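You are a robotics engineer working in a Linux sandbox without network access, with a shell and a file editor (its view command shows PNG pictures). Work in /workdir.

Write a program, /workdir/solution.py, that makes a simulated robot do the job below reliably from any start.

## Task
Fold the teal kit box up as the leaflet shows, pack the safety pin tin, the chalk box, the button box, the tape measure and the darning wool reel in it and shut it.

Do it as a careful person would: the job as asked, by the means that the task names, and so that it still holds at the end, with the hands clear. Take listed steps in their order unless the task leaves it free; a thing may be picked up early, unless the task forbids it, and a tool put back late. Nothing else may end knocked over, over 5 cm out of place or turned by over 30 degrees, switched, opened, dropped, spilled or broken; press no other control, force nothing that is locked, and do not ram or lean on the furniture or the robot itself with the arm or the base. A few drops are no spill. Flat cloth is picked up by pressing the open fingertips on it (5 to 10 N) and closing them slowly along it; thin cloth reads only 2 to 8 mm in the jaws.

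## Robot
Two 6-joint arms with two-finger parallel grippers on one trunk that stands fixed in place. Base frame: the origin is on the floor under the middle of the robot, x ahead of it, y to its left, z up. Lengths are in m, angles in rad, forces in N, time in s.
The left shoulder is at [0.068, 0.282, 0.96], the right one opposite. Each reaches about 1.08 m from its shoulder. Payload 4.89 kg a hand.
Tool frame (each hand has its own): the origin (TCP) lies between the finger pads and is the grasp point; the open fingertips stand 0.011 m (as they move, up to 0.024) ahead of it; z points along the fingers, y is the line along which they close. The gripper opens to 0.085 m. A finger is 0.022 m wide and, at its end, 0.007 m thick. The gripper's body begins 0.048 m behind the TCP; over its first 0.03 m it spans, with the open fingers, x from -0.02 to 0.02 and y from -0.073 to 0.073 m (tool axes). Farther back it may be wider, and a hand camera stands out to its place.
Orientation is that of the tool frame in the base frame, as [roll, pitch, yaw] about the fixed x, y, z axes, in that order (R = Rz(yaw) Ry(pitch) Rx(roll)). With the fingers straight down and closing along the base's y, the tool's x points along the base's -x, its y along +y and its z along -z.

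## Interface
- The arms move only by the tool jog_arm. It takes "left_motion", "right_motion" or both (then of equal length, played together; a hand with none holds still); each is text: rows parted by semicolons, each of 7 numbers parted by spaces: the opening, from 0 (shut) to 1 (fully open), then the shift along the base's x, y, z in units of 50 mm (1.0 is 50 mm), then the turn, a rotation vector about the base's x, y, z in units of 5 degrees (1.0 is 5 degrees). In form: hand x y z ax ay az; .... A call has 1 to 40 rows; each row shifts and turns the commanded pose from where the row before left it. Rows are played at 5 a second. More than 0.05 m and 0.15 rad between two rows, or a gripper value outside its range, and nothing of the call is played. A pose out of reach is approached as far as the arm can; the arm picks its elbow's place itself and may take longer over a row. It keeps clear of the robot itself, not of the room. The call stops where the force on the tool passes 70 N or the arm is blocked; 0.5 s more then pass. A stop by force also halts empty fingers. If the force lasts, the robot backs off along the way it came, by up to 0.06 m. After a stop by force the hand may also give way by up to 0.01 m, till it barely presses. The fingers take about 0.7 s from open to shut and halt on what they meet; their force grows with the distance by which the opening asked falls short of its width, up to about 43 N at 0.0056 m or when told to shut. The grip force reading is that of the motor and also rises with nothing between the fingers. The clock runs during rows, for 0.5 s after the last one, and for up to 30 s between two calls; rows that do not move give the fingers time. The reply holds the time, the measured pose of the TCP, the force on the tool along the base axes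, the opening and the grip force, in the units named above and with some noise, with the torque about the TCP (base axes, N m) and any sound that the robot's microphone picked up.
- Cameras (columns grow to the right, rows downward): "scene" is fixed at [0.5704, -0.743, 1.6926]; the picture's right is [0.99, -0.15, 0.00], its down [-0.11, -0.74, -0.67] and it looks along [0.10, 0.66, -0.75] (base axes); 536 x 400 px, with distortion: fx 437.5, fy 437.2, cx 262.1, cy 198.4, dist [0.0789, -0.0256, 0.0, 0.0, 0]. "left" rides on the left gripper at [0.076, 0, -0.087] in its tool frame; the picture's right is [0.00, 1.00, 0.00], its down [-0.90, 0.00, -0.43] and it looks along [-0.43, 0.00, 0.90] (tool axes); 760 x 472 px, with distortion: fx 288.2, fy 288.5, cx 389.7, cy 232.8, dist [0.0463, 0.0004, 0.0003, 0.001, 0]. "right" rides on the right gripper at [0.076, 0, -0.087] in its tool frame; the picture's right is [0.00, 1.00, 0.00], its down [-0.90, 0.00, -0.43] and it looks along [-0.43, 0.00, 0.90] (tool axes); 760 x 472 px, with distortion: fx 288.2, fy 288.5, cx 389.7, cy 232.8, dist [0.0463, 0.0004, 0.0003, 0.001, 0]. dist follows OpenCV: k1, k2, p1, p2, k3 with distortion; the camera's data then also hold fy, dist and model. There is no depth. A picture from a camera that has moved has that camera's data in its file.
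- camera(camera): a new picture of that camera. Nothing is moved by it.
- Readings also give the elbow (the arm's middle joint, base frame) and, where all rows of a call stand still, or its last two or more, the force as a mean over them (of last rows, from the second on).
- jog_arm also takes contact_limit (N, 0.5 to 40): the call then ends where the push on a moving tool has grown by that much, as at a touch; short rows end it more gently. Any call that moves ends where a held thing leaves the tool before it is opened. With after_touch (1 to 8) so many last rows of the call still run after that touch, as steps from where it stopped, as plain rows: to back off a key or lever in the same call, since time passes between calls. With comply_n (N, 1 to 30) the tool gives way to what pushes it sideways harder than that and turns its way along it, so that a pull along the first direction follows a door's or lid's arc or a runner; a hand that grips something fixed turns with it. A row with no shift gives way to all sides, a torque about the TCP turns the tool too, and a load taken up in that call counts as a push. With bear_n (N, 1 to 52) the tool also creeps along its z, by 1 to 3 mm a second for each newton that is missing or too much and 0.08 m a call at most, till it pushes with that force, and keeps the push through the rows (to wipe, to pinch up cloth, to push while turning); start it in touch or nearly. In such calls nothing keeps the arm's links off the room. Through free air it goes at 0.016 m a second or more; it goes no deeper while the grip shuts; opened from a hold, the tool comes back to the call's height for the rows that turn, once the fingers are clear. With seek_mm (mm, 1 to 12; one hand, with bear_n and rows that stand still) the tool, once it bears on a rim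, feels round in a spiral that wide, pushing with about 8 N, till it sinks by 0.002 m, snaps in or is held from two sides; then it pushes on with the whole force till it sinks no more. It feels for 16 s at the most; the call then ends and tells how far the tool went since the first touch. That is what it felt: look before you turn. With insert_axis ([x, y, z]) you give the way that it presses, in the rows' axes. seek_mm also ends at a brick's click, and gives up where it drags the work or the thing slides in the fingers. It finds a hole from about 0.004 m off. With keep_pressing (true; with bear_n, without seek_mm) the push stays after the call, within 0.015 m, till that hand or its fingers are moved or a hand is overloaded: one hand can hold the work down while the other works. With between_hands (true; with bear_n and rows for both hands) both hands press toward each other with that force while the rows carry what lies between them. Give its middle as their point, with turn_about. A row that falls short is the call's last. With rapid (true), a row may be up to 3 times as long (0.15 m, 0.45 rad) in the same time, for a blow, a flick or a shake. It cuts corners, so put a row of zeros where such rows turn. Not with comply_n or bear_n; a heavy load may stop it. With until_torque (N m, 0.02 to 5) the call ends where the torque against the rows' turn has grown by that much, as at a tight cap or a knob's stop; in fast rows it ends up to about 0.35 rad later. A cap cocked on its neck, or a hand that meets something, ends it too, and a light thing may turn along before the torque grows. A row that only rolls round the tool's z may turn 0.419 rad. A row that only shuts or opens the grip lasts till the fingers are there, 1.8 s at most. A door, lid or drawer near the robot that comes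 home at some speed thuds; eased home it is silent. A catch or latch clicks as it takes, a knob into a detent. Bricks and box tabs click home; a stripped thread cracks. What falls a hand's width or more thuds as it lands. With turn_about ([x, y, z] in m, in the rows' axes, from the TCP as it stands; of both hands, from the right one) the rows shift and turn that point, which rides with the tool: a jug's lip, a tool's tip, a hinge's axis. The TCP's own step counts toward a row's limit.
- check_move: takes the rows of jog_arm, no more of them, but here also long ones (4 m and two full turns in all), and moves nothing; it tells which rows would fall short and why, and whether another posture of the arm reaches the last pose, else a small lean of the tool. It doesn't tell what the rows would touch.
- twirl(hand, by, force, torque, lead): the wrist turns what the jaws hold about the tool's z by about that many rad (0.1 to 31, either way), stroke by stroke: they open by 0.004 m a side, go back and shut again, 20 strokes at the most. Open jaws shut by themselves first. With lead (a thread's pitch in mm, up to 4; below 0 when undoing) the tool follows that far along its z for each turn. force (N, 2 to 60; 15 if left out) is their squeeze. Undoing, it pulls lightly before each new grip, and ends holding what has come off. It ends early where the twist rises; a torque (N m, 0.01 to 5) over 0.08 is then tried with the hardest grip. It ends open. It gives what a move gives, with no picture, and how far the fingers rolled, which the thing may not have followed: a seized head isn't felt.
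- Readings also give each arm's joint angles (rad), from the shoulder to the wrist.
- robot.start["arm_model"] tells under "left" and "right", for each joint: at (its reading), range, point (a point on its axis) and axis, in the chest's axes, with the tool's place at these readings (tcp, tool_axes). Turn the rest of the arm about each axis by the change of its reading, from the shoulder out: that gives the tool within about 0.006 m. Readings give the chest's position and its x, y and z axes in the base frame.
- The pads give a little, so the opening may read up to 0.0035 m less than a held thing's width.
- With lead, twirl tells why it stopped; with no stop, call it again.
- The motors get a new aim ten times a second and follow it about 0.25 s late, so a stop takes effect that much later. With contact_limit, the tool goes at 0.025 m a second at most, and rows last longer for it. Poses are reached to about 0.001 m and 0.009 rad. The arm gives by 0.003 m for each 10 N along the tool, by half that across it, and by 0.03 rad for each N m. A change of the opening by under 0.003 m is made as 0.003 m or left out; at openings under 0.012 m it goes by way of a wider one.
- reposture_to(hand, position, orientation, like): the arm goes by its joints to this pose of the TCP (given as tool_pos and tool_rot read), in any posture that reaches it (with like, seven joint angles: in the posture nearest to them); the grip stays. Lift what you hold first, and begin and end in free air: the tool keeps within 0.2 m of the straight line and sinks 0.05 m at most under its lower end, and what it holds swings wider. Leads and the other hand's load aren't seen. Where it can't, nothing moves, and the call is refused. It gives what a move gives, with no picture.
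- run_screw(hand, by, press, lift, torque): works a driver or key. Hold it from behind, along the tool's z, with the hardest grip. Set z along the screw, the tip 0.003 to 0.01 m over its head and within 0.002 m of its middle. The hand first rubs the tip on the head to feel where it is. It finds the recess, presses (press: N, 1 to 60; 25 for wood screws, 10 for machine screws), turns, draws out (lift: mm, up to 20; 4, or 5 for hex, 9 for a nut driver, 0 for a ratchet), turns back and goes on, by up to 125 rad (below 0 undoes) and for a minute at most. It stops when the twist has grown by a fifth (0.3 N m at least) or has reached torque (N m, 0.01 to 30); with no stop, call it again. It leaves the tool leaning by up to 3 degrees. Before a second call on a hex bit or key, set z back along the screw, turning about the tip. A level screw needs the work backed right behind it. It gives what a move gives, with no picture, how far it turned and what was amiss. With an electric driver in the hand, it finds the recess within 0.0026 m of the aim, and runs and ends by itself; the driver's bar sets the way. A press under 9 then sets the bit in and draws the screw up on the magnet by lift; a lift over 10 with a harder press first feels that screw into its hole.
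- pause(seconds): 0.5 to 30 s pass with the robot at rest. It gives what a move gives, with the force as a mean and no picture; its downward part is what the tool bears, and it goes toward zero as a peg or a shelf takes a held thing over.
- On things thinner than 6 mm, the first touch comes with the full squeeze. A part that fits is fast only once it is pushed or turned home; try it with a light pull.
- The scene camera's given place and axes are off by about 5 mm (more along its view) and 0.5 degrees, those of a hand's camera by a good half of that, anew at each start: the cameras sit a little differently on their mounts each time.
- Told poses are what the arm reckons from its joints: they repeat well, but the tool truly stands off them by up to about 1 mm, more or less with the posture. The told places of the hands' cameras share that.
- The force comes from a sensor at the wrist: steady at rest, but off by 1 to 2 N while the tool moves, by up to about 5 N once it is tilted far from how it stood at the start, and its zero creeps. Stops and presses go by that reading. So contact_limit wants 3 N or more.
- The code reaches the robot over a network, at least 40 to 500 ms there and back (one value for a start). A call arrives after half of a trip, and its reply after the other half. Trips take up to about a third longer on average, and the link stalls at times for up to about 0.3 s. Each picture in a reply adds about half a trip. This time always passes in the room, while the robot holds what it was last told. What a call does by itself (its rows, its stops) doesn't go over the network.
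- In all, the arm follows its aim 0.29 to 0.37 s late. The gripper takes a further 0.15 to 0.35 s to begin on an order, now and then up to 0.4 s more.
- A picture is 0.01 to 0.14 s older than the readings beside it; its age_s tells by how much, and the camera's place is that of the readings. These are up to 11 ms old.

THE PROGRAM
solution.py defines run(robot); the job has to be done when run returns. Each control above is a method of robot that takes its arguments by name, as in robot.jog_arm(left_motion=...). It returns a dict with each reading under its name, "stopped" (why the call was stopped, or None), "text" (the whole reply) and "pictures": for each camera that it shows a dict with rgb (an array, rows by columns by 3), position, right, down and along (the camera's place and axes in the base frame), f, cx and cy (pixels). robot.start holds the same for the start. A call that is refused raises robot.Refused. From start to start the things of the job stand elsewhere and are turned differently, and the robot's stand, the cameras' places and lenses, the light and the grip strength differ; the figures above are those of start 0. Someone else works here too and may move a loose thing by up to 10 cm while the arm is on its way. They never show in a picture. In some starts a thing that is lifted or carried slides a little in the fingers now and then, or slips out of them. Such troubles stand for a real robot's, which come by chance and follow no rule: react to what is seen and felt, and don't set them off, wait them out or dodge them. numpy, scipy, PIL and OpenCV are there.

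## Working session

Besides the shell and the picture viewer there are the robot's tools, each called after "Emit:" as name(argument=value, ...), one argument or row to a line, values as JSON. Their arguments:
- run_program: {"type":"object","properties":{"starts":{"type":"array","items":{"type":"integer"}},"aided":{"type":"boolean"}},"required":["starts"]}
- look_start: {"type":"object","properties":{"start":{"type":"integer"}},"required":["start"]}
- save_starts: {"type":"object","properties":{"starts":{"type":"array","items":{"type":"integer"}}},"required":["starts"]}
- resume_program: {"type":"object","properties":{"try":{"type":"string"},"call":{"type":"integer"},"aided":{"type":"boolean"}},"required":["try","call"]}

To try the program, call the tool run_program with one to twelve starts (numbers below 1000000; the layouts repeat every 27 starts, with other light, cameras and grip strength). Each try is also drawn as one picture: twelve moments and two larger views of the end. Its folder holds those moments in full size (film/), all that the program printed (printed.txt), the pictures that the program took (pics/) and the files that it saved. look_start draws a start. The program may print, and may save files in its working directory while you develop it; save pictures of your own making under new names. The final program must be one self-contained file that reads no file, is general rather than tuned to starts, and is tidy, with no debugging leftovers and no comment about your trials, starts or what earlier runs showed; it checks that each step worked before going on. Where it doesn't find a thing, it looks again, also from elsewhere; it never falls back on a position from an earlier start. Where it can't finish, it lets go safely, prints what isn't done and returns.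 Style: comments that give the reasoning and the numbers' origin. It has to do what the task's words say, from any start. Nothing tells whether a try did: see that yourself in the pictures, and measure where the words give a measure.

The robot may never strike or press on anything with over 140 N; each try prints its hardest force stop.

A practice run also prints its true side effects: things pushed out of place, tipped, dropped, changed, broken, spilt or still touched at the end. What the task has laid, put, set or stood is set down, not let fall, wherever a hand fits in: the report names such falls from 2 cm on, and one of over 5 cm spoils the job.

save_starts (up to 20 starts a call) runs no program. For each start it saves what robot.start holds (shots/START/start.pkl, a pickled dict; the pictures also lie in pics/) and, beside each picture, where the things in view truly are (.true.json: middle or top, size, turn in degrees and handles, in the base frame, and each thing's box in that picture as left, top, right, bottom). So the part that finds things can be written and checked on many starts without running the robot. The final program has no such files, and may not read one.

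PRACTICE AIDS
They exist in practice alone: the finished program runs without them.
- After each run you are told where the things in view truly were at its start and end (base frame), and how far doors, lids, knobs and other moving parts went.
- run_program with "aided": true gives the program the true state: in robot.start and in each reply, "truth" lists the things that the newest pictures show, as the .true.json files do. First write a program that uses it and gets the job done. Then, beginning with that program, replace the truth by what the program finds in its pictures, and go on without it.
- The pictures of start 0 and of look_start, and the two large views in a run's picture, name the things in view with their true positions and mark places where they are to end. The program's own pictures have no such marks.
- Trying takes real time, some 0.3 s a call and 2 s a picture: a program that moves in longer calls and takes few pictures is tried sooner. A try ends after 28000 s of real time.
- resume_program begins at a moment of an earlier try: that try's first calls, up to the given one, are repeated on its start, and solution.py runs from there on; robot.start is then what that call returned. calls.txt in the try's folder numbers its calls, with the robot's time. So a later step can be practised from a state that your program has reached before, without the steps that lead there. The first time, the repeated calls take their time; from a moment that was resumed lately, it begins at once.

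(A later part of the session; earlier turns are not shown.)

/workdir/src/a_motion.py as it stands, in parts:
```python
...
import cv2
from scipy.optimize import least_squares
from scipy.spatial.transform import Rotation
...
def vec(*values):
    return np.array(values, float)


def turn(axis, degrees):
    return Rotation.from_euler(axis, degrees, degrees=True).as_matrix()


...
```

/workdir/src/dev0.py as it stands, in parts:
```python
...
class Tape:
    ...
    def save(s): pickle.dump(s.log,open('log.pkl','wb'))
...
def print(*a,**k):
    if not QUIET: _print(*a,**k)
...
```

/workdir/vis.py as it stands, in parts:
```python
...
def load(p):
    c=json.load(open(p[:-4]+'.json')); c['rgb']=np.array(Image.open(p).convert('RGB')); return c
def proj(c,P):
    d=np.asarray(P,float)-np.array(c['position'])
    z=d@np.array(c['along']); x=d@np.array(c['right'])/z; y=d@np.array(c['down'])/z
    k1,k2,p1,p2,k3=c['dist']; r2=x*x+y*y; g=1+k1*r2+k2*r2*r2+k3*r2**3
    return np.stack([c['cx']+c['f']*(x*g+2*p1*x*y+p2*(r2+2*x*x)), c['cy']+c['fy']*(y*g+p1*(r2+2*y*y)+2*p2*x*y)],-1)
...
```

```bash
cd /workdir && python3 - <<'E'
import pickle
for run in ('040_start22','040_start1','040_start4'):
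    L=pickle.load(open(f'runs/{run}/log.pkl','rb'))
    print(run)
    for i,(n,k,r) in enumerate(L):
        if n!='jog_arm': continue
        ex=[l[:420] for l in r['text'].split('\n') if not l.startswith(('left_','right_','chest','time')) and 'changed by as much' not in l]
        if ex: print(' ',i,r['time'],[ (h,len(v.split(';'))) for h,v in k.items() if 'motion' in h],ex)
E
```

```text
040_start22
  1 3.4 [('left_motion', 13), ('right_motion', 13)] ["left joints allow a turn about the tool's z of: [4.712, -1.222]", "right joints allow a turn about the tool's z of: [1.222, -4.712]"]
  4 7.7 [('left_motion', 12), ('right_motion', 12)] ["left joints allow a turn about the tool's z of: [3.142, -2.793]", "right joints allow a turn about the tool's z of: [2.793, -3.142]"]
  5 11.3 [('left_motion', 13), ('right_motion', 13)] ["left joints allow a turn about the tool's z of: [1.571, -4.363]", "right joints allow a turn about the tool's z of: [4.363, -1.571]"]
  8 15.7 [('left_motion', 13), ('right_motion', 13)] ["left joints allow a turn about the tool's z of: [3.142, -2.967]", "right joints allow a turn about the tool's z of: [2.793, -3.316]"]
  11 19.2 [('left_motion', 8), ('right_motion', 8)] ["left joints allow a turn about the tool's z of: [3.142, -2.793]", "right joints allow a turn about the tool's z of: [2.793, -3.142]"]
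  12 21.1 [('left_motion', 4), ('right_motion', 4)] ["left joints allow a turn about the tool's z of: [3.142, -2.967]", "right joints allow a turn about the tool's z of: [2.793, -3.316]"]
  15 24.1 [('left_motion', 6)] ["left joints allow a turn about the tool's z of: [2.967, -2.967]"]
  17 26.4 [('left_motion', 4)] ["left joints allow a turn about the tool's z of: [2.967, -2.967]"]
  19 28.6 [('left_motion', 4)] ["left joints allow a turn about the tool's z of: [2.967, -2.967]"]
  20 30.1 [('left_motion', 3)] ["left joints allow a turn about the tool's z of: [2.967, -2.967]"]
  21 34.5 [('left_motion', 17)] ["left joints allow a turn about the tool's z of: [1.571, -4.363]"]
  23 36.5 [('left_motion', 3)] ["left joints allow a turn about the tool's z of: [1.571, -4.363]"]
  24 38.5 [('left_motion', 4)] ["left joints allow a turn about the tool's z of: [1.571, -4.363]"]
  25 40.4 [('left_motion', 1)] ["left joints allow a turn about the tool's z of: [1.571, -4.363]"]
  26 41.9 [('left_motion', 3)] ["left joints allow a turn about the tool's z of: [1.571, -4.363]"]
  28 45.7 [('left_motion', 12)] ["left joints allow a turn about the tool's z of: [2.967, -2.967]"]
  29 49.5 [('left_motion', 14)] ["left joints allow a turn about the tool's z of: [1.222, -4.712]"]
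  31 51.7 [('left_motion', 4)] ["left joints allow a turn about the tool's z of: [1.222, -4.712]"]
  33 53.9 [('left_motion', 4)] ["left joints allow a turn about the tool's z of: [1.222, -4.712]"]
  34 55.4 [('left_motion', 3)] ["left joints allow a turn about the tool's z of: [1.222, -4.712]"]
  35 59.1 [('left_motion', 13)] ["left joints allow a turn about the tool's z of: [1.745, -4.363]"]
  37 61.1 [('left_motion', 3)] ["left joints allow a turn about the tool's z of: [1.745, -4.363]"]
  38 63.3 [('left_motion', 4)] ["left joints allow a turn about the tool's z of: [1.745, -4.363]"]
  39 65.1 [('left_motion', 1)] ["left joints allow a turn about the tool's z of: [1.745, -4.363]"]
  40 66.7 [('left_motion', 3)] ["left joints allow a turn about the tool's z of: [1.745, -4.363]"]
  42 70.5 [('left_motion', 12)] ["left joints allow a turn about the tool's z of: [2.967, -2.967]"]
  43 73.3 [('right_motion', 9)] ["right joints allow a turn about the tool's z of: [3.142, -2.793]"]
  45 75.5 [('right_motion', 4)] ["right joints allow a turn about the tool's z of: [3.142, -2.793]"]
  47 77.7 [('right_motion', 4)] ["right joints allow a turn about the tool's z of: [3.142, -2.793]"]
  48 79.2 [('right_motion', 3)] ["right joints allow a turn about the tool's z of: [3.142, -2.793]"]
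  49 83.4 [('right_motion', 16)] ['right hand out of reach, approached as far as the arm can: row 15 (row 15: joint 3 at its end (1 is at the shoulder); short by 0.018 m and 0.07 rad)', "right joints allow a turn about the tool's z of: [4.189, -1.92]"]
  51 85.4 [('right_motion', 3)] ["right joints allow a turn about the tool's z of: [4.189, -1.92]"]
  52 87.3 [('right_motion', 4)] ["right joints allow a turn about the tool's z of: [4.189, -1.92]"]
  53 89.2 [('right_motion', 1)] ["right joints allow a turn about the tool's z of: [4.189, -1.92]"]
  54 90.7 [('right_motion', 3)] ["right joints allow a turn about the tool's z of: [4.189, -1.92]"]
  56 94.3 [('right_motion', 11)] ["right joints allow a turn about the tool's z of: [2.793, -3.142]"]
  57 96.5 [('left_motion', 6)] ["left joints allow a turn about the tool's z of: [2.793, -3.142]"]
  59 98.7 [('left_motion', 4)] ["left joints allow a turn about the tool's z of: [2.793, -3.142]"]
  61 100.9 [('left_motion', 4)] ["left joints allow a turn about the tool's z of: [2.793, -3.142]"]
  62 102.4 [('left_motion', 3)] ["left joints allow a turn about the tool's z of: [2.793, -3.142]"]
  63 105.8 [('left_motion', 13)] ['left hand out of reach, approached as far as the arm can: row 12 (row 12: joint 3 at its end (1 is at the shoulder); short by 0.013 m and 0.0 rad)', "left joints allow a turn about the tool's z of: [3.142, -2.793]"]
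  65 107.8 [('left_motion', 3)] ["left joints allow a turn about the tool's z of: [3.142, -2.793]"]
  66 109.7 [('left_motion', 4)] ["left joints allow a turn about the tool's z of: [3.142, -2.793]"]
  67 111.5 [('left_motion', 1)] ["left joints allow a turn about the tool's z of: [3.142, -2.793]"]
  68 113.1 [('left_motion', 3)] ["left joints allow a turn about the tool's z of: [3.142, -2.793]"]
  70 115.7 [('left_motion', 6)] ["left joints allow a turn about the tool's z of: [2.967, -2.967]"]
  71 118.4 [('right_motion', 9)] ["right joints allow a turn about the tool's z of: [3.142, -2.967]"]
  73 120.6 [('right_motion', 4)] ["right joints allow a turn about the tool's z of: [3.142, -2.967]"]
  75 122.8 [('right_motion', 4)] ["right joints allow a turn about the tool's z of: [3.142, -2.967]"]
  76 124.4 [('right_motion', 3)] ["right joints allow a turn about the tool's z of: [3.142, -2.967]"]
  77 128.7 [('right_motion', 17)] ["right joints allow a turn about the tool's z of: [2.443, -3.491]"]
  79 130.7 [('right_motion', 3)] ["right joints allow a turn about the tool's z of: [2.443, -3.491]"]
  80 132.8 [('right_motion', 4)] ["right joints allow a turn about the tool's z of: [2.443, -3.491]"]
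  81 134.6 [('right_motion', 1)] ["right joints allow a turn about the tool's z of: [2.443, -3.491]"]
  82 136.1 [('right_motion', 3)] ["right joints allow a turn about the tool's z of: [2.443, -3.491]"]
  84 138.7 [('right_motion', 6)] ["right joints allow a turn about the tool's z of: [2.793, -3.142]"]
040_start1
  1 3.5 [('left_motion', 13), ('right_motion', 13)] ["left joints allow a turn about the tool's z of: [4.887, -1.222]", "right joints allow a turn about the tool's z of: [1.396, -4.538]"]
  4 7.6 [('left_motion', 12), ('right_motion', 12)] ["left joints allow a turn about the tool's z of: [3.316, -2.793]", "right joints allow a turn about the tool's z of: [2.967, -2.967]"]
  5 11.1 [('left_motion', 13), ('right_motion', 13)] ["left joints allow a turn about the tool's z of: [1.745, -4.363]", "right joints allow a turn about the tool's z of: [4.538, -1.396]"]
  8 15.3 [('left_motion', 13), ('right_motion', 13)] ["left joints allow a turn about the tool's z of: [3.142, -2.793]", "right joints allow a turn about the tool's z of: [2.793, -3.142]"]
  11 18.6 [('left_motion', 8), ('right_motion', 8)] ["left joints allow a turn about the tool's z of: [3.316, -2.618]", "right joints allow a turn about the tool's z of: [2.967, -3.142]"]
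  12 20.3 [('left_motion', 4), ('right_motion', 4)] ["left joints allow a turn about the tool's z of: [3.142, -2.793]", "right joints allow a turn about the tool's z of: [2.793, -3.142]"]
  15 23.1 [('left_motion', 6)] ["left joints allow a turn about the tool's z of: [3.142, -2.967]"]
  17 25.1 [('left_motion', 4)] ["left joints allow a turn about the tool's z of: [3.142, -2.967]"]
  19 27.4 [('left_motion', 5)] ["left joints allow a turn about the tool's z of: [3.142, -2.967]"]
  20 28.9 [('left_motion', 3)] ["left joints allow a turn about the tool's z of: [3.142, -2.967]"]
  21 33.2 [('left_motion', 17)] ["left joints allow a turn about the tool's z of: [1.745, -4.189]"]
  23 35.0 [('left_motion', 3)] ["left joints allow a turn about the tool's z of: [1.745, -4.189]"]
  24 37.2 [('left_motion', 4)] ["left joints allow a turn about the tool's z of: [1.745, -4.189]"]
  25 39.0 [('left_motion', 1)] ["left joints allow a turn about the tool's z of: [1.745, -4.189]"]
  26 40.4 [('left_motion', 3)] ["left joints allow a turn about the tool's z of: [1.745, -4.189]"]
  28 44.1 [('left_motion', 12)] ["left joints allow a turn about the tool's z of: [3.142, -2.793]"]
  29 47.8 [('left_motion', 14)] ["left joints allow a turn about the tool's z of: [1.396, -4.538]"]
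  31 49.9 [('left_motion', 4)] ["left joints allow a turn about the tool's z of: [1.396, -4.538]"]
  33 51.9 [('left_motion', 4)] ["left joints allow a turn about the tool's z of: [1.396, -4.538]"]
  34 53.4 [('left_motion', 3)] ["left joints allow a turn about the tool's z of: [1.396, -4.538]"]
  35 56.9 [('left_motion', 13)] ["left joints allow a turn about the tool's z of: [1.745, -4.189]"]
  37 58.7 [('left_motion', 3)] ["left joints allow a turn about the tool's z of: [1.745, -4.189]"]
  38 60.7 [('left_motion', 4)] ["left joints allow a turn about the tool's z of: [1.745, -4.189]"]
  39 62.5 [('left_motion', 1)] ["left joints allow a turn about the tool's z of: [1.745, -4.189]"]
  40 64.0 [('left_motion', 3)] ["left joints allow a turn about the tool's z of: [1.745, -4.189]"]
  42 67.8 [('left_motion', 12)] ["left joints allow a turn about the tool's z of: [3.142, -2.793]"]
  43 70.5 [('right_motion', 9)] ["right joints allow a turn about the tool's z of: [3.316, -2.618]"]
  45 72.5 [('right_motion', 4)] ["right joints allow a turn about the tool's z of: [3.316, -2.618]"]
  47 74.5 [('right_motion', 4)] ["right joints allow a turn about the tool's z of: [3.316, -2.618]"]
  48 76.1 [('right_motion', 3)] ["right joints allow a turn about the tool's z of: [3.316, -2.618]"]
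  49 80.2 [('right_motion', 16)] ["right joints allow a turn about the tool's z of: [4.189, -1.745]"]
  51 82.1 [('right_motion', 3)] ["right joints allow a turn about the tool's z of: [4.189, -1.745]"]
  52 83.8 [('right_motion', 4)] ["right joints allow a turn about the tool's z of: [4.189, -1.745]"]
  53 85.6 [('right_motion', 1)] ["right joints allow a turn about the tool's z of: [4.189, -1.745]"]
  54 87.2 [('right_motion', 3)] ["right joints allow a turn about the tool's z of: [4.189, -1.745]"]
  56 90.8 [('right_motion', 12)] ["right joints allow a turn about the tool's z of: [2.967, -3.142]"]
  57 92.9 [('left_motion', 6)] ["left joints allow a turn about the tool's z of: [2.967, -2.967]"]
  59 94.9 [('left_motion', 4)] ["left joints allow a turn about the tool's z of: [2.967, -2.967]"]
  61 97.0 [('left_motion', 4)] ["left joints allow a turn about the tool's z of: [2.967, -2.967]"]
  62 98.5 [('left_motion', 3)] ["left joints allow a turn about the tool's z of: [2.967, -2.967]"]
  63 101.3 [('left_motion', 13)] ["left joints allow a turn about the tool's z of: [3.142, -2.793]", 'heard: thud', 'stopped in row 9 (left hand): the held thing left the tool; the commanded pose is now the measured one']
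  68 106.0 [('left_motion', 5)] ["left joints allow a turn about the tool's z of: [3.142, -2.793]"]
  70 108.1 [('left_motion', 4)] ["left joints allow a turn about the tool's z of: [3.142, -2.793]"]
  72 110.1 [('left_motion', 4)] ["left joints allow a turn about the tool's z of: [3.142, -2.793]"]
  73 111.6 [('left_motion', 3)] ["left joints allow a turn about the tool's z of: [3.142, -2.793]"]
  74 114.6 [('left_motion', 11)] ['left hand out of reach, approached as far as the arm can: row 10 (row 10: joint 3 at its end (1 is at the shoulder); short by 0.013 m and 0.0 rad)', "left joints allow a turn about the tool's z of: [3.316, -2.618]"]
  76 116.5 [('left_motion', 3)] ["left joints allow a turn about the tool's z of: [3.316, -2.618]"]
  77 118.5 [('left_motion', 4)] ["left joints allow a turn about the tool's z of: [3.316, -2.618]"]
  78 120.3 [('left_motion', 1)] ["left joints allow a turn about the tool's z of: [3.316, -2.618]"]
  79 121.8 [('left_motion', 3)] ["left joints allow a turn about the tool's z of: [3.316, -2.618]"]
  81 124.4 [('left_motion', 6)] ["left joints allow a turn about the tool's z of: [3.142, -2.793]"]
  82 127.2 [('right_motion', 9)] ["right joints allow a turn about the tool's z of: [3.142, -2.793]"]
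  84 129.2 [('right_motion', 4)] ["right joints allow a turn about the tool's z of: [3.142, -2.793]"]
  86 131.3 [('right_motion', 4)] ["right joints allow a turn about the tool's z of: [3.142, -2.793]"]
  87 132.8 [('right_motion', 3)] ["right joints allow a turn about the tool's z of: [3.142, -2.793]"]
  88 137.1 [('right_motion', 17)] ["right joints allow a turn about the tool's z of: [2.618, -3.316]"]
  90 138.9 [('right_motion', 3)] ["right joints allow a turn about the tool's z of: [2.618, -3.316]"]
  91 141.0 [('right_motion', 4)] ["right joints allow a turn about the tool's z of: [2.618, -3.316]"]
  92 142.8 [('right_motion', 1)] ["right joints allow a turn about the tool's z of: [2.618, -3.316]"]
  93 144.3 [('right_motion', 3)] ["right joints allow a turn about the tool's z of: [2.618, -3.316]"]
  95 146.7 [('right_motion', 6)] ["right joints allow a turn about the tool's z of: [2.967, -3.142]"]
040_start4
  1 3.3 [('left_motion', 13), ('right_motion', 13)] ["left joints allow a turn about the tool's z of: [4.712, -1.222]", "right joints allow a turn about the tool's z of: [1.396, -4.712]"]
  4 6.6 [('left_motion', 12), ('right_motion', 12)] ["left joints allow a turn about the tool's z of: [3.142, -2.793]", "right joints allow a turn about the tool's z of: [2.967, -3.142]"]
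  5 9.9 [('left_motion', 13), ('right_motion', 13)] ["left joints allow a turn about the tool's z of: [1.571, -4.363]", "right joints allow a turn about the tool's z of: [4.538, -1.571]"]
  8 13.4 [('left_motion', 13), ('right_motion', 13)] ["left joints allow a turn about the tool's z of: [3.142, -2.793]", "right joints allow a turn about the tool's z of: [2.793, -3.142]"]
  11 15.9 [('left_motion', 8), ('right_motion', 8)] ["left joints allow a turn about the tool's z of: [3.142, -2.793]", "right joints allow a turn about the tool's z of: [2.793, -3.142]"]
  12 17.4 [('left_motion', 4), ('right_motion', 4)] ["left joints allow a turn about the tool's z of: [3.142, -2.793]", "right joints allow a turn about the tool's z of: [2.793, -3.142]"]
  15 19.8 [('left_motion', 7)] ["left joints allow a turn about the tool's z of: [2.967, -2.967]"]
  17 21.3 [('left_motion', 4)] ["left joints allow a turn about the tool's z of: [2.967, -2.967]"]
  19 22.9 [('left_motion', 4)] ["left joints allow a turn about the tool's z of: [2.967, -2.967]"]
  20 24.3 [('left_motion', 3)] ["left joints allow a turn about the tool's z of: [2.967, -2.967]"]
  21 28.4 [('left_motion', 17)] ["left joints allow a turn about the tool's z of: [1.745, -4.189]"]
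  23 29.8 [('left_motion', 3)] ["left joints allow a turn about the tool's z of: [1.745, -4.189]"]
  24 31.4 [('left_motion', 4)] ["left joints allow a turn about the tool's z of: [1.745, -4.189]"]
  25 33.0 [('left_motion', 1)] ["left joints allow a turn about the tool's z of: [1.745, -4.189]"]
  26 34.3 [('left_motion', 3)] ["left joints allow a turn about the tool's z of: [1.745, -4.189]"]
  28 37.5 [('left_motion', 12)] ["left joints allow a turn about the tool's z of: [3.142, -2.967]"]
  29 41.0 [('left_motion', 14)] ["left joints allow a turn about the tool's z of: [1.222, -4.712]"]
  31 42.5 [('left_motion', 4)] ["left joints allow a turn about the tool's z of: [1.222, -4.712]"]
  33 44.1 [('left_motion', 4)] ["left joints allow a turn about the tool's z of: [1.222, -4.712]"]
  34 45.4 [('left_motion', 3)] ["left joints allow a turn about the tool's z of: [1.222, -4.712]"]
  35 48.7 [('left_motion', 13)] ["left joints allow a turn about the tool's z of: [1.745, -4.189]"]
  37 50.1 [('left_motion', 3)] ["left joints allow a turn about the tool's z of: [1.745, -4.189]"]
  38 51.9 [('left_motion', 4)] ["left joints allow a turn about the tool's z of: [1.745, -4.189]"]
  39 53.5 [('left_motion', 1)] ["left joints allow a turn about the tool's z of: [1.745, -4.189]"]
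  40 54.7 [('left_motion', 3)] ["left joints allow a turn about the tool's z of: [1.745, -4.189]"]
  42 57.9 [('left_motion', 12)] ["left joints allow a turn about the tool's z of: [3.142, -2.967]"]
  43 60.4 [('right_motion', 9)] ["right joints allow a turn about the tool's z of: [3.316, -2.618]"]
  45 62.0 [('right_motion', 4)] ["right joints allow a turn about the tool's z of: [3.316, -2.618]"]
  47 63.6 [('right_motion', 4)] ["right joints allow a turn about the tool's z of: [3.316, -2.618]"]
  48 64.9 [('right_motion', 3)] ["right joints allow a turn about the tool's z of: [3.316, -2.618]"]
  49 68.8 [('right_motion', 16)] ["right joints allow a turn about the tool's z of: [4.189, -1.745]"]
  51 70.3 [('right_motion', 3)] ["right joints allow a turn about the tool's z of: [4.189, -1.745]"]
  52 72.0 [('right_motion', 4)] ["right joints allow a turn about the tool's z of: [4.189, -1.745]"]
  53 73.5 [('right_motion', 1)] ["right joints allow a turn about the tool's z of: [4.189, -1.745]"]
  54 74.8 [('right_motion', 3)] ["right joints allow a turn about the tool's z of: [4.189, -1.745]"]
  56 78.0 [('right_motion', 12)] ["right joints allow a turn about the tool's z of: [2.793, -3.142]"]
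  57 80.0 [('left_motion', 6)] ["left joints allow a turn about the tool's z of: [2.967, -2.967]"]
  59 81.5 [('left_motion', 4)] ["left joints allow a turn about the tool's z of: [2.967, -2.967]"]
  61 83.1 [('left_motion', 4)] ["left joints allow a turn about the tool's z of: [2.967, -2.967]"]
  62 84.4 [('left_motion', 3)] ["left joints allow a turn about the tool's z of: [2.967, -2.967]"]
  63 87.7 [('left_motion', 13)] ["left joints allow a turn about the tool's z of: [3.316, -2.618]"]
  65 89.1 [('left_motion', 3)] ["left joints allow a turn about the tool's z of: [3.316, -2.618]"]
  66 90.8 [('left_motion', 4)] ["left joints allow a turn about the tool's z of: [3.316, -2.618]"]
  67 92.3 [('left_motion', 1)] ["left joints allow a turn about the tool's z of: [3.316, -2.618]"]
  68 93.6 [('left_motion', 3)] ["left joints allow a turn about the tool's z of: [3.316, -2.618]"]
  70 95.8 [('left_motion', 6)] ["left joints allow a turn about the tool's z of: [3.142, -2.967]"]
  71 98.3 [('right_motion', 9)] ["right joints allow a turn about the tool's z of: [3.142, -2.793]"]
  73 99.8 [('right_motion', 4)] ["right joints allow a turn about the tool's z of: [3.142, -2.793]"]
  75 101.4 [('right_motion', 4)] ["right joints allow a turn about the tool's z of: [3.142, -2.793]"]
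  76 102.7 [('right_motion', 3)] ["right joints allow a turn about the tool's z of: [3.142, -2.793]"]
  77 106.8 [('right_motion', 17)] ["right joints allow a turn about the tool's z of: [2.443, -3.491]"]
  79 108.2 [('right_motion', 3)] ["right joints allow a turn about the tool's z of: [2.443, -3.491]"]
  80 110.1 [('right_motion', 4)] ["right joints allow a turn about the tool's z of: [2.443, -3.491]"]
  81 111.7 [('right_motion', 1)] ["right joints allow a turn about the tool's z of: [2.443, -3.491]"]
  82 113.0 [('right_motion', 3)] ["right joints allow a turn about the tool's z of: [2.443, -3.491]"]
  84 114.9 [('right_motion', 6)] ["right joints allow a turn about the tool's z of: [2.793, -3.142]"]
```

```bash
cd /workdir
cat > src/b_vision.py <<'E'


# ---------------------------------------------------------------- the blank
# The box's own axes: u away from the robot, v to the left (toward the front wall), w up
# from the board; the origin is under the middle of the floor. The sizes are those of the
# kit box, from crease to crease.
U, V, W = np.eye(3)
CARD = 0.003          # thickness; the creases lie at half of it
HALF = 0.0865         # half the floor
SIDE = 0.0535         # height of a side
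WALL = 0.054          # height of the front and back walls
RIDGE = 0.006         # width of the strip on top of the front wall
INNER = 0.051         # height of the inner wall
LID = 0.162           # length of the lid
LID_HALF = 0.081      # half its width
TUCK = 0.044          # depth of its wings and its flap
EAR_HINGE = 0.0835    # half the length of a side


class Panel:
    """A stiff part of the blank. Lying flat, it reaches from its crease along `out`;
    its outline is given in mm as (distance from the crease, place along the crease)."""

    def __init__(self, parent, crease, out, outline, along=None):
        self.parent, self.out = parent, out
        self.crease = crease + CARD / 2 * W
        along = np.abs(np.cross(out, W)) if along is None else along
        corners = self.crease + np.array(outline) / 1000 @ np.array([out, along])
        clockwise = np.cross(corners[1] - corners[0], corners[2] - corners[1])[2] < 0
        self.corners = corners[::-1] if clockwise else corners


def strip(depth, half, end_half=None):
    """Outline of a panel that is alike on both sides of its middle."""
    depth, half, end_half = 1000 * depth, 1000 * half, 1000 * (end_half or half)
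    return [(0, -half), (depth, -end_half), (depth, end_half), (0, half)]


def ear_name(su, sv):
    return "%s %s ear" % (SIDES[su], "front" if sv > 0 else "back")


SIDES = {1: "far", -1: "near"}
EAR = [(0, 3), (57, 3), (57, 37), (49, 53.5), (0, 53.5)]
WING = [(0, -5), (5, -7), (15, -15), (30, -29), (44, -52), (44, -135), (0, -157)]
PANELS = {
    "floor": Panel(None, -HALF * V, V, strip(2 * HALF, HALF)),
    "front wall": Panel("floor", HALF * V, V, strip(WALL, HALF)),
    "ridge": Panel("front wall", (HALF + WALL) * V, V, strip(RIDGE, HALF)),
    "inner wall": Panel("ridge", (HALF + WALL + RIDGE) * V, V, strip(INNER, 0.082, 0.079)),
    "back wall": Panel("floor", -HALF * V, -V, strip(WALL, HALF)),
    "lid": Panel("back wall", -(HALF + WALL) * V, -V, strip(LID, LID_HALF)),
    "flap": Panel("lid", -(HALF + WALL + LID) * V, -V, strip(TUCK, 0.076, 0.065)),
    **{SIDES[su] + " side": Panel("floor", su * HALF * U, su * U, strip(SIDE, EAR_HINGE)) for su in SIDES},
    **{SIDES[su] + " wing": Panel("lid", vec(su * LID_HALF, -HALF - WALL, 0), su * U, WING) for su in SIDES},
    **{ear_name(su, sv): Panel(SIDES[su] + " side", vec(su * HALF, sv * EAR_HINGE, 0), sv * V, EAR, su * U)
       for su in SIDES for sv in (1, -1)},
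}


class Box:
    """Where the box is and how far each crease is folded (degrees)."""

    def __init__(self, origin, yaw, angles=None):
        self.origin, self.yaw, self.axes = np.array(origin, float), yaw, turn("z", yaw)
        self.angles = angles or dict.fromkeys(PANELS, 0.0)

    def folded(self, angles):
        return Box(self.origin, self.yaw, {**self.angles, **angles})

    def local(self, points):
        return (points - self.origin) @ self.axes

    def world(self, points):
        return self.origin + np.array(points, float) @ self.axes.T

    def frames(self):
        """For each panel the turn and shift that take it from the flat blank to its place."""
        frames = {None: (self.axes, self.origin)}
        for name, panel in PANELS.items():
            axes, shift = frames[panel.parent]
            spin = cv2.Rodrigues(np.cross(panel.out, W) * np.radians(self.angles[name]))[0]
            frames[name] = axes @ spin, shift + axes @ (panel.crease - spin @ panel.crease)
        del frames[None]
        return frames

    def faces(self, eye):
        """For each panel the corners and the normal of the face that looks toward `eye`,
        and the offset of that face from the panel's middle."""
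        faces = {}
        for name, (axes, shift) in self.frames().items():
            corners = PANELS[name].corners @ axes.T + shift
            lift = np.copysign(CARD / 2, (eye - corners[0]) @ axes[:, 2])
            faces[name] = corners + lift * axes[:, 2], axes[:, 2], lift
        return faces


# ---------------------------------------------------------------- pictures
class View:
    """A picture with its camera. `error` holds how the camera truly sits: its turn and
    shift on the mount (camera axes), and the shift of the whole hand (base axes)."""

    def __init__(self, camera, picture, error):
        self.camera = camera
        self.rgb = picture["rgb"].astype(np.float32)
        self.matrix = np.array([[picture["f"], 0, picture["cx"]],
                                [0, picture.get("fy", picture["f"]), picture["cy"]], [0, 0, 1]])
        self.dist = np.array(picture.get("dist", np.zeros(5)), float)
        told = np.array([picture[key] for key in ("right", "down", "along")]).T
        self.told = np.array(picture["position"]), Rotation.from_matrix(told).as_matrix()
        self.correct(error)
        red, green, blue = cv2.GaussianBlur(self.rgb, (0, 0), 0.7).transpose(2, 0, 1)
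        # The card has green and blue alike and over twice its red, in light and in shade.
        self.teal = (green > 1.45 * red + 4) & (abs(blue - green) < 0.2 * green + 2)
        self.tealness = (green + blue) / 2 - red

    def correct(self, error):
        place, axes = self.told
        self.eye, self.axes = place + axes @ error[3:6] + error[6:], axes @ cv2.Rodrigues(error[:3])[0]

    def project(self, points):
        seen = (points - self.eye) @ self.axes
        x, y = np.moveaxis(seen[..., :2] / np.maximum(seen[..., 2:], 0.01), -1, 0)
        k1, k2, p1, p2, k3 = self.dist
        r2 = np.minimum(x * x + y * y, 4)
        gain = 1 + r2 * (k1 + r2 * (k2 + r2 * k3))
        bent = np.stack([x * gain + 2 * p1 * x * y + p2 * (r2 + 2 * x * x),
                         y * gain + 2 * p2 * x * y + p1 * (r2 + 2 * y * y)], -1)
        return bent * np.diag(self.matrix)[:2] + self.matrix[:2, 2]

    def rays(self, pixels):
        flat = cv2.undistortPoints(np.array(pixels, float).reshape(-1, 1, 2), self.matrix, self.dist)[:, 0]
        return np.c_[flat, np.ones(len(flat))] @ self.axes.T

    def on_level(self, pixel, height):
        ray = self.rays(pixel)[0]
        return self.eye + ray * (height - self.eye[2]) / ray[2]

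    def holds(self, pixels, margin=3):
        return np.all((pixels > margin) & (pixels < vec(*self.rgb.shape[1::-1]) - 1 - margin), -1)

    @staticmethod
    def read(layer, pixels):
        return map_coordinates(layer, [pixels[..., 1], pixels[..., 0]], np.float32, order=1, mode="nearest")


def first_hit(faces, eye, rays):
    """For each ray the number of the nearest face that it meets, or -1."""
    nearest, hit = np.full(len(rays), np.inf), np.full(len(rays), -1)
    for number, (corners, normal, _) in enumerate(faces.values()):
        reach = (corners[0] - eye) @ normal / (rays @ normal + 1e-12)
        inward = np.cross(normal, np.roll(corners, -1, 0) - corners)
        inside = np.all((eye + reach[:, None] * rays) @ inward.T >= np.sum(corners * inward, 1), 1)
        closer = inside & (reach > 0) & (reach < nearest)
        nearest[closer], hit[closer] = reach[closer], number
    return hit


class Edges:
    """Points on the panels' rims at which a picture should change from teal to another
    colour: to the background, or to the card's brown cut edge."""

    def __init__(self, view, box, names=PANELS, spacing=0.005):
        self.view = view
        faces, frames = box.faces(view.eye), box.frames()
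        rows = []
        for name in names:
            panel, (axes, shift), lift = PANELS[name], frames[name], faces[name][2]
            for start, end in zip(panel.corners, np.roll(panel.corners, -1, 0)):
                length = np.linalg.norm(end - start)
                along = (end - start) / length
                flat = start + np.arange(0.003, length - 0.002, spacing)[:, None] * along
                # A rim is a cut edge unless the next panel joins it there.
                cut = FLAT.first_hit(flat + 0.001 * np.cross(along, W)) < 0
                flat = flat + lift * W
                points = flat @ axes.T + shift
                pixels = view.project(points)
                tangent = view.project(points + 0.001 * axes @ along) - pixels
                normal = tangent[:, ::-1] * (1, -1) / (np.linalg.norm(tangent, axis=1)[:, None] + 1e-9)
                outward = view.project(points + 0.001 * axes @ np.cross(along, W)) - pixels
                normal *= np.sign(np.sum(normal * outward, 1))[:, None]
                brown = np.sum((view.project(points - 2 * lift * axes[:, 2]) - pixels) * normal, 1) * cut
                rows.append(np.c_[np.full(len(flat), list(PANELS).index(name)), flat, pixels, normal, brown])
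        rows = np.vstack(rows)
        rows = rows[view.holds(rows[:, 4:6], 6)]
        if len(rows):
            inner, near, far = (first_hit(faces, view.eye, view.rays(rows[:, 4:6] + step * rows[:, 6:8]))
                                for step in (-2, 1.5, 4))
            seen = first_hit(faces, view.eye, view.rays(rows[:, 4:6] - 0.3 * rows[:, 6:8])) == rows[:, 0]
            rows = rows[seen & (inner >= 0) & ((rows[:, 8] > 2) | (near < 0) & (far < 0))]
        self.panel, self.flat = rows[:, 0].astype(int), rows[:, 1:4]
        self.pixels, self.normals = rows[:, 4:6], rows[:, 6:8]

    def match(self, reach):
        """Looks up to `reach` pixels across each rim for the nearest such change.
        Returns which points have one, and keeps how far off it is."""
        steps = np.arange(-reach - 2, reach + 2.1, 0.5)
        across = self.pixels[:, None] + steps[:, None] * self.normals[:, None]
        sideways = self.normals[:, None, ::-1] * (1, -1)
        tealness = sum(self.view.read(self.view.tealness, across + k * sideways) for k in (-1.5, 0, 1.5)) / 3
        teal = self.view.read(self.view.teal, across)
        inside, outside = tealness[:, :-8], tealness[:, 8:]
        fall = tealness[:, 3:-5] - tealness[:, 5:-3]
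        good = (teal[:, :-8] > 0.5) & (np.minimum(outside, tealness[:, 6:-2]) < 0.4 * inside) & (fall > 3)
        good &= fall >= maximum_filter1d(fall, 5, axis=1)
        best = np.argmax(good / (1 + abs(steps[4:-4])), 1)
        row = np.arange(len(best))
        before, peak, after = (tealness[row, best + 3 + k] - tealness[row, best + 5 + k] for k in (-1, 0, 1))
        self.offsets = steps[best + 4] + 0.25 * np.clip((after - before) / (2 * peak - before - after + 1e-6), -1, 1)
        self.found = good[row, best]
        return self.found

    def misses(self, frames):
        """How many pixels the model's rims lie outside the matched ones."""
        axes, shifts = (np.array(part)[self.panel] for part in zip(*frames.values()))
        pixels = self.view.project(np.einsum("nij,nj->ni", axes, self.flat) + shifts)
        return (np.sum((pixels - self.pixels) * self.normals, 1) - self.offsets)[self.found]


class _Flat:
    faces = Box(np.zeros(3), 0).faces(W)

    def first_hit(self, points):
        return first_hit(self.faces, W, points - W)


FLAT = _Flat()
E
sed -i 's/^from scipy.optimize import least_squares/from scipy.ndimage import map_coordinates, maximum_filter1d\nfrom scipy.optimize import least_squares/' src/a_motion.py
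cat > v/t1.py <<'E'
import sys,pickle,time
exec(open('/workdir/src/a_motion.py').read()+open('/workdir/src/b_vision.py').read())
np.set_printoptions(precision=2,suppress=True,linewidth=170)
def draw(view,box,edges=None,scale=2):
    im=cv2.resize(view.rgb.astype(np.uint8),None,fx=scale,fy=scale,interpolation=cv2.INTER_CUBIC)
    e=edges
    for p,n,o,f in zip(e.pixels,e.normals,e.offsets,e.found):
        cv2.circle(im,tuple(((p+.5)*scale-.5).round().astype(int)),1,(255,255,0) if f else (255,0,0),-1)
    return im
def calib(views,box,reaches=(10,5,3,2)):
    x=np.r_[box.origin,np.radians(box.yaw),0,np.zeros(18)]
    sig=np.tile([.006]*3+[.003]*3+[.0007]*3,2)
    def apply(x):
        for v in views: v.correct(x[5:14] if v.camera=='left' else x[14:23])
        return Box(x[:3],np.degrees(x[3]))
    for reach in reaches:
        b=apply(x); E=[Edges(v,b) for v in views]
        for e in E: e.match(reach)
        def res(x):
            fr=apply(x).frames()
            m=np.concatenate([e.misses(fr) for e in E])+x[4]*1000
            s=reach/4
            return np.r_[np.sign(m)*s*np.sqrt(np.log1p((m/s)**2))/2,x[5:]/sig,(x[2]-.909)/.0003]
        x=least_squares(res,x,x_scale=.001,max_nfev=15).x
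    b=apply(x); return b,x,E
if __name__=='__main__':
  out=[]
  for s in (1,2,4,5,22,37):
    L=pickle.load(open(f'/workdir/runs/040_start{s}/log.pkl','rb'))
    tb=[t for t in L[0][2]['truth'] if t['name']=='teal kit box'][0]
    views=[View(c,p,np.zeros(9)) for i in (2,3,6,7,9,10,13,14) for c,p in L[i][2]['pictures'].items()]
    t=time.time(); b,x,E=calib(views,Box([*tb['centre'][:2],.909],0))
    fr=b.frames(); m=np.concatenate([e.misses(fr) for e in E])+x[4]*1000
    print(s,'err',(b.origin-[*tb['centre'][:2],.909])*1000,'yaw %.2f bias %.2f'%(b.yaw,x[4]*1000),'mad %.2f'%np.median(abs(m)),[int(100*e.found.mean()) for e in E],'%.1fs'%(time.time()-t))
    print('   L',np.degrees(x[5:8]),x[8:14]*1000,' R',np.degrees(x[14:17]),x[17:23]*1000)
    out.append((b,x,views))
    if s==2: cv2.imwrite('/workdir/v/a.png',np.vstack([draw(views[i],b,E[i],1.6) for i in (4,1)])[...,::-1])
  # mean ortho
  from scipy.ndimage import map_coordinates
  g=np.stack(np.meshgrid(np.arange(.16,-.16,-.0004),np.arange(.22,-.37,-.0004),indexing='ij'),-1); g=np.dstack([g,np.full(g.shape[:2],.003)])
  acc=[]
  for b,x,views in out[1:5]:
    for v in views:
        px=v.project(b.world(g)); ok=v.holds(px)&(px[...,1]<250)
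        im=cv2.remap(v.rgb,px[...,0].astype('f4'),px[...,1].astype('f4'),cv2.INTER_CUBIC); im*=120/np.median(v.rgb[v.teal][:,1])
        w=ok*np.clip(.3/np.linalg.norm(b.world(g)-v.eye,axis=-1),0,2)**6
        w=w+1e-4*(v.holds(px)&(abs(px[...,0]-390)>(px[...,1]-250)*1.6+30))
        acc.append((im*w[...,None],w))
  M=sum(a for a,w in acc)/(sum(w for a,w in acc)[...,None]+1e-9)
  np.save('/workdir/v/mean2.npy',M)
  im=np.clip(M*1.4,0,255).astype(np.uint8).copy()
  for p in PANELS.values():
    pts=np.c_[(.22-p.corners[:,1])/.0004,(.16-p.corners[:,0])/.0004]
    cv2.polylines(im,[(pts*16).round().astype(np.int32)],True,(255,0,0),1,cv2.LINE_AA,4)
  cv2.imwrite('/workdir/v/b.png',im[...,::-1])
E
python3 v/t1.py
```

```text
1 err [-1.06  0.49  0.01] yaw -0.10 bias 1.71 mad 0.51 [97, 84, 51, 55, 80, 75, 79, 76] 3.5s
   L [-0.02  0.26  0.1 ] [ 4.6   0.35 -0.57  0.23 -0.07  0.03]  R [-0.32  0.58  0.02] [-2.57  0.29  2.47 -0.23  0.07 -0.11]
2 err [ 0.79 -0.83 -0.04] yaw 0.01 bias 1.66 mad 0.48 [94, 82, 41, 53, 77, 81, 66, 78] 3.4s
   L [-0.18  0.01 -0.03] [ 0.99  1.97  1.62  0.22 -0.33 -0.03]  R [-0.54  0.47  0.08] [-1.72 -0.3  -5.64 -0.22  0.33  0.27]
4 err [-0.17 -0.38 -0.07] yaw 0.02 bias 1.46 mad 0.57 [98, 85, 42, 53, 77, 81, 77, 80] 3.7s
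   L [0.07 0.08 0.09] [ 1.13  0.51 -4.78  0.24 -0.14  0.25]  R [-0.48  0.67  0.  ] [-2.97 -1.29 -3.36 -0.24  0.14  0.14]
5 err [ 0.7  -0.11 -0.  ] yaw 0.11 bias 1.70 mad 0.45 [84, 78, 42, 55, 74, 75, 75, 75] 4.0s
   L [-0.04 -0.06  0.26] [ 0.75  0.52 -5.37  0.09 -0.04  0.27]  R [-0.33  0.52  0.18] [-2.04 -0.83  4.97 -0.09  0.04 -0.26]
22 err [ 0.09 -0.39  0.02] yaw -0.19 bias 1.47 mad 0.57 [99, 75, 51, 52, 82, 75, 69, 72] 3.8s
   L [-0.12 -0.08  0.07] [-0.52  0.56  5.19 -0.01 -0.09 -0.24]  R [-0.61  0.44  0.12] [-2.47  0.81 -1.77  0.01  0.09  0.11]
37 err [-0.2   1.4  -0.06] yaw 0.03 bias 1.56 mad 0.54 [94, 76, 48, 51, 80, 73, 75, 73] 3.7s
   L [-0.07  0.35 -0.25] [-0.29  1.95 -5.11  0.63 -0.3   0.3 ]  R [-0.67  0.59 -0.07] [-4.01  0.33 -0.42 -0.63  0.3   0.03]
```

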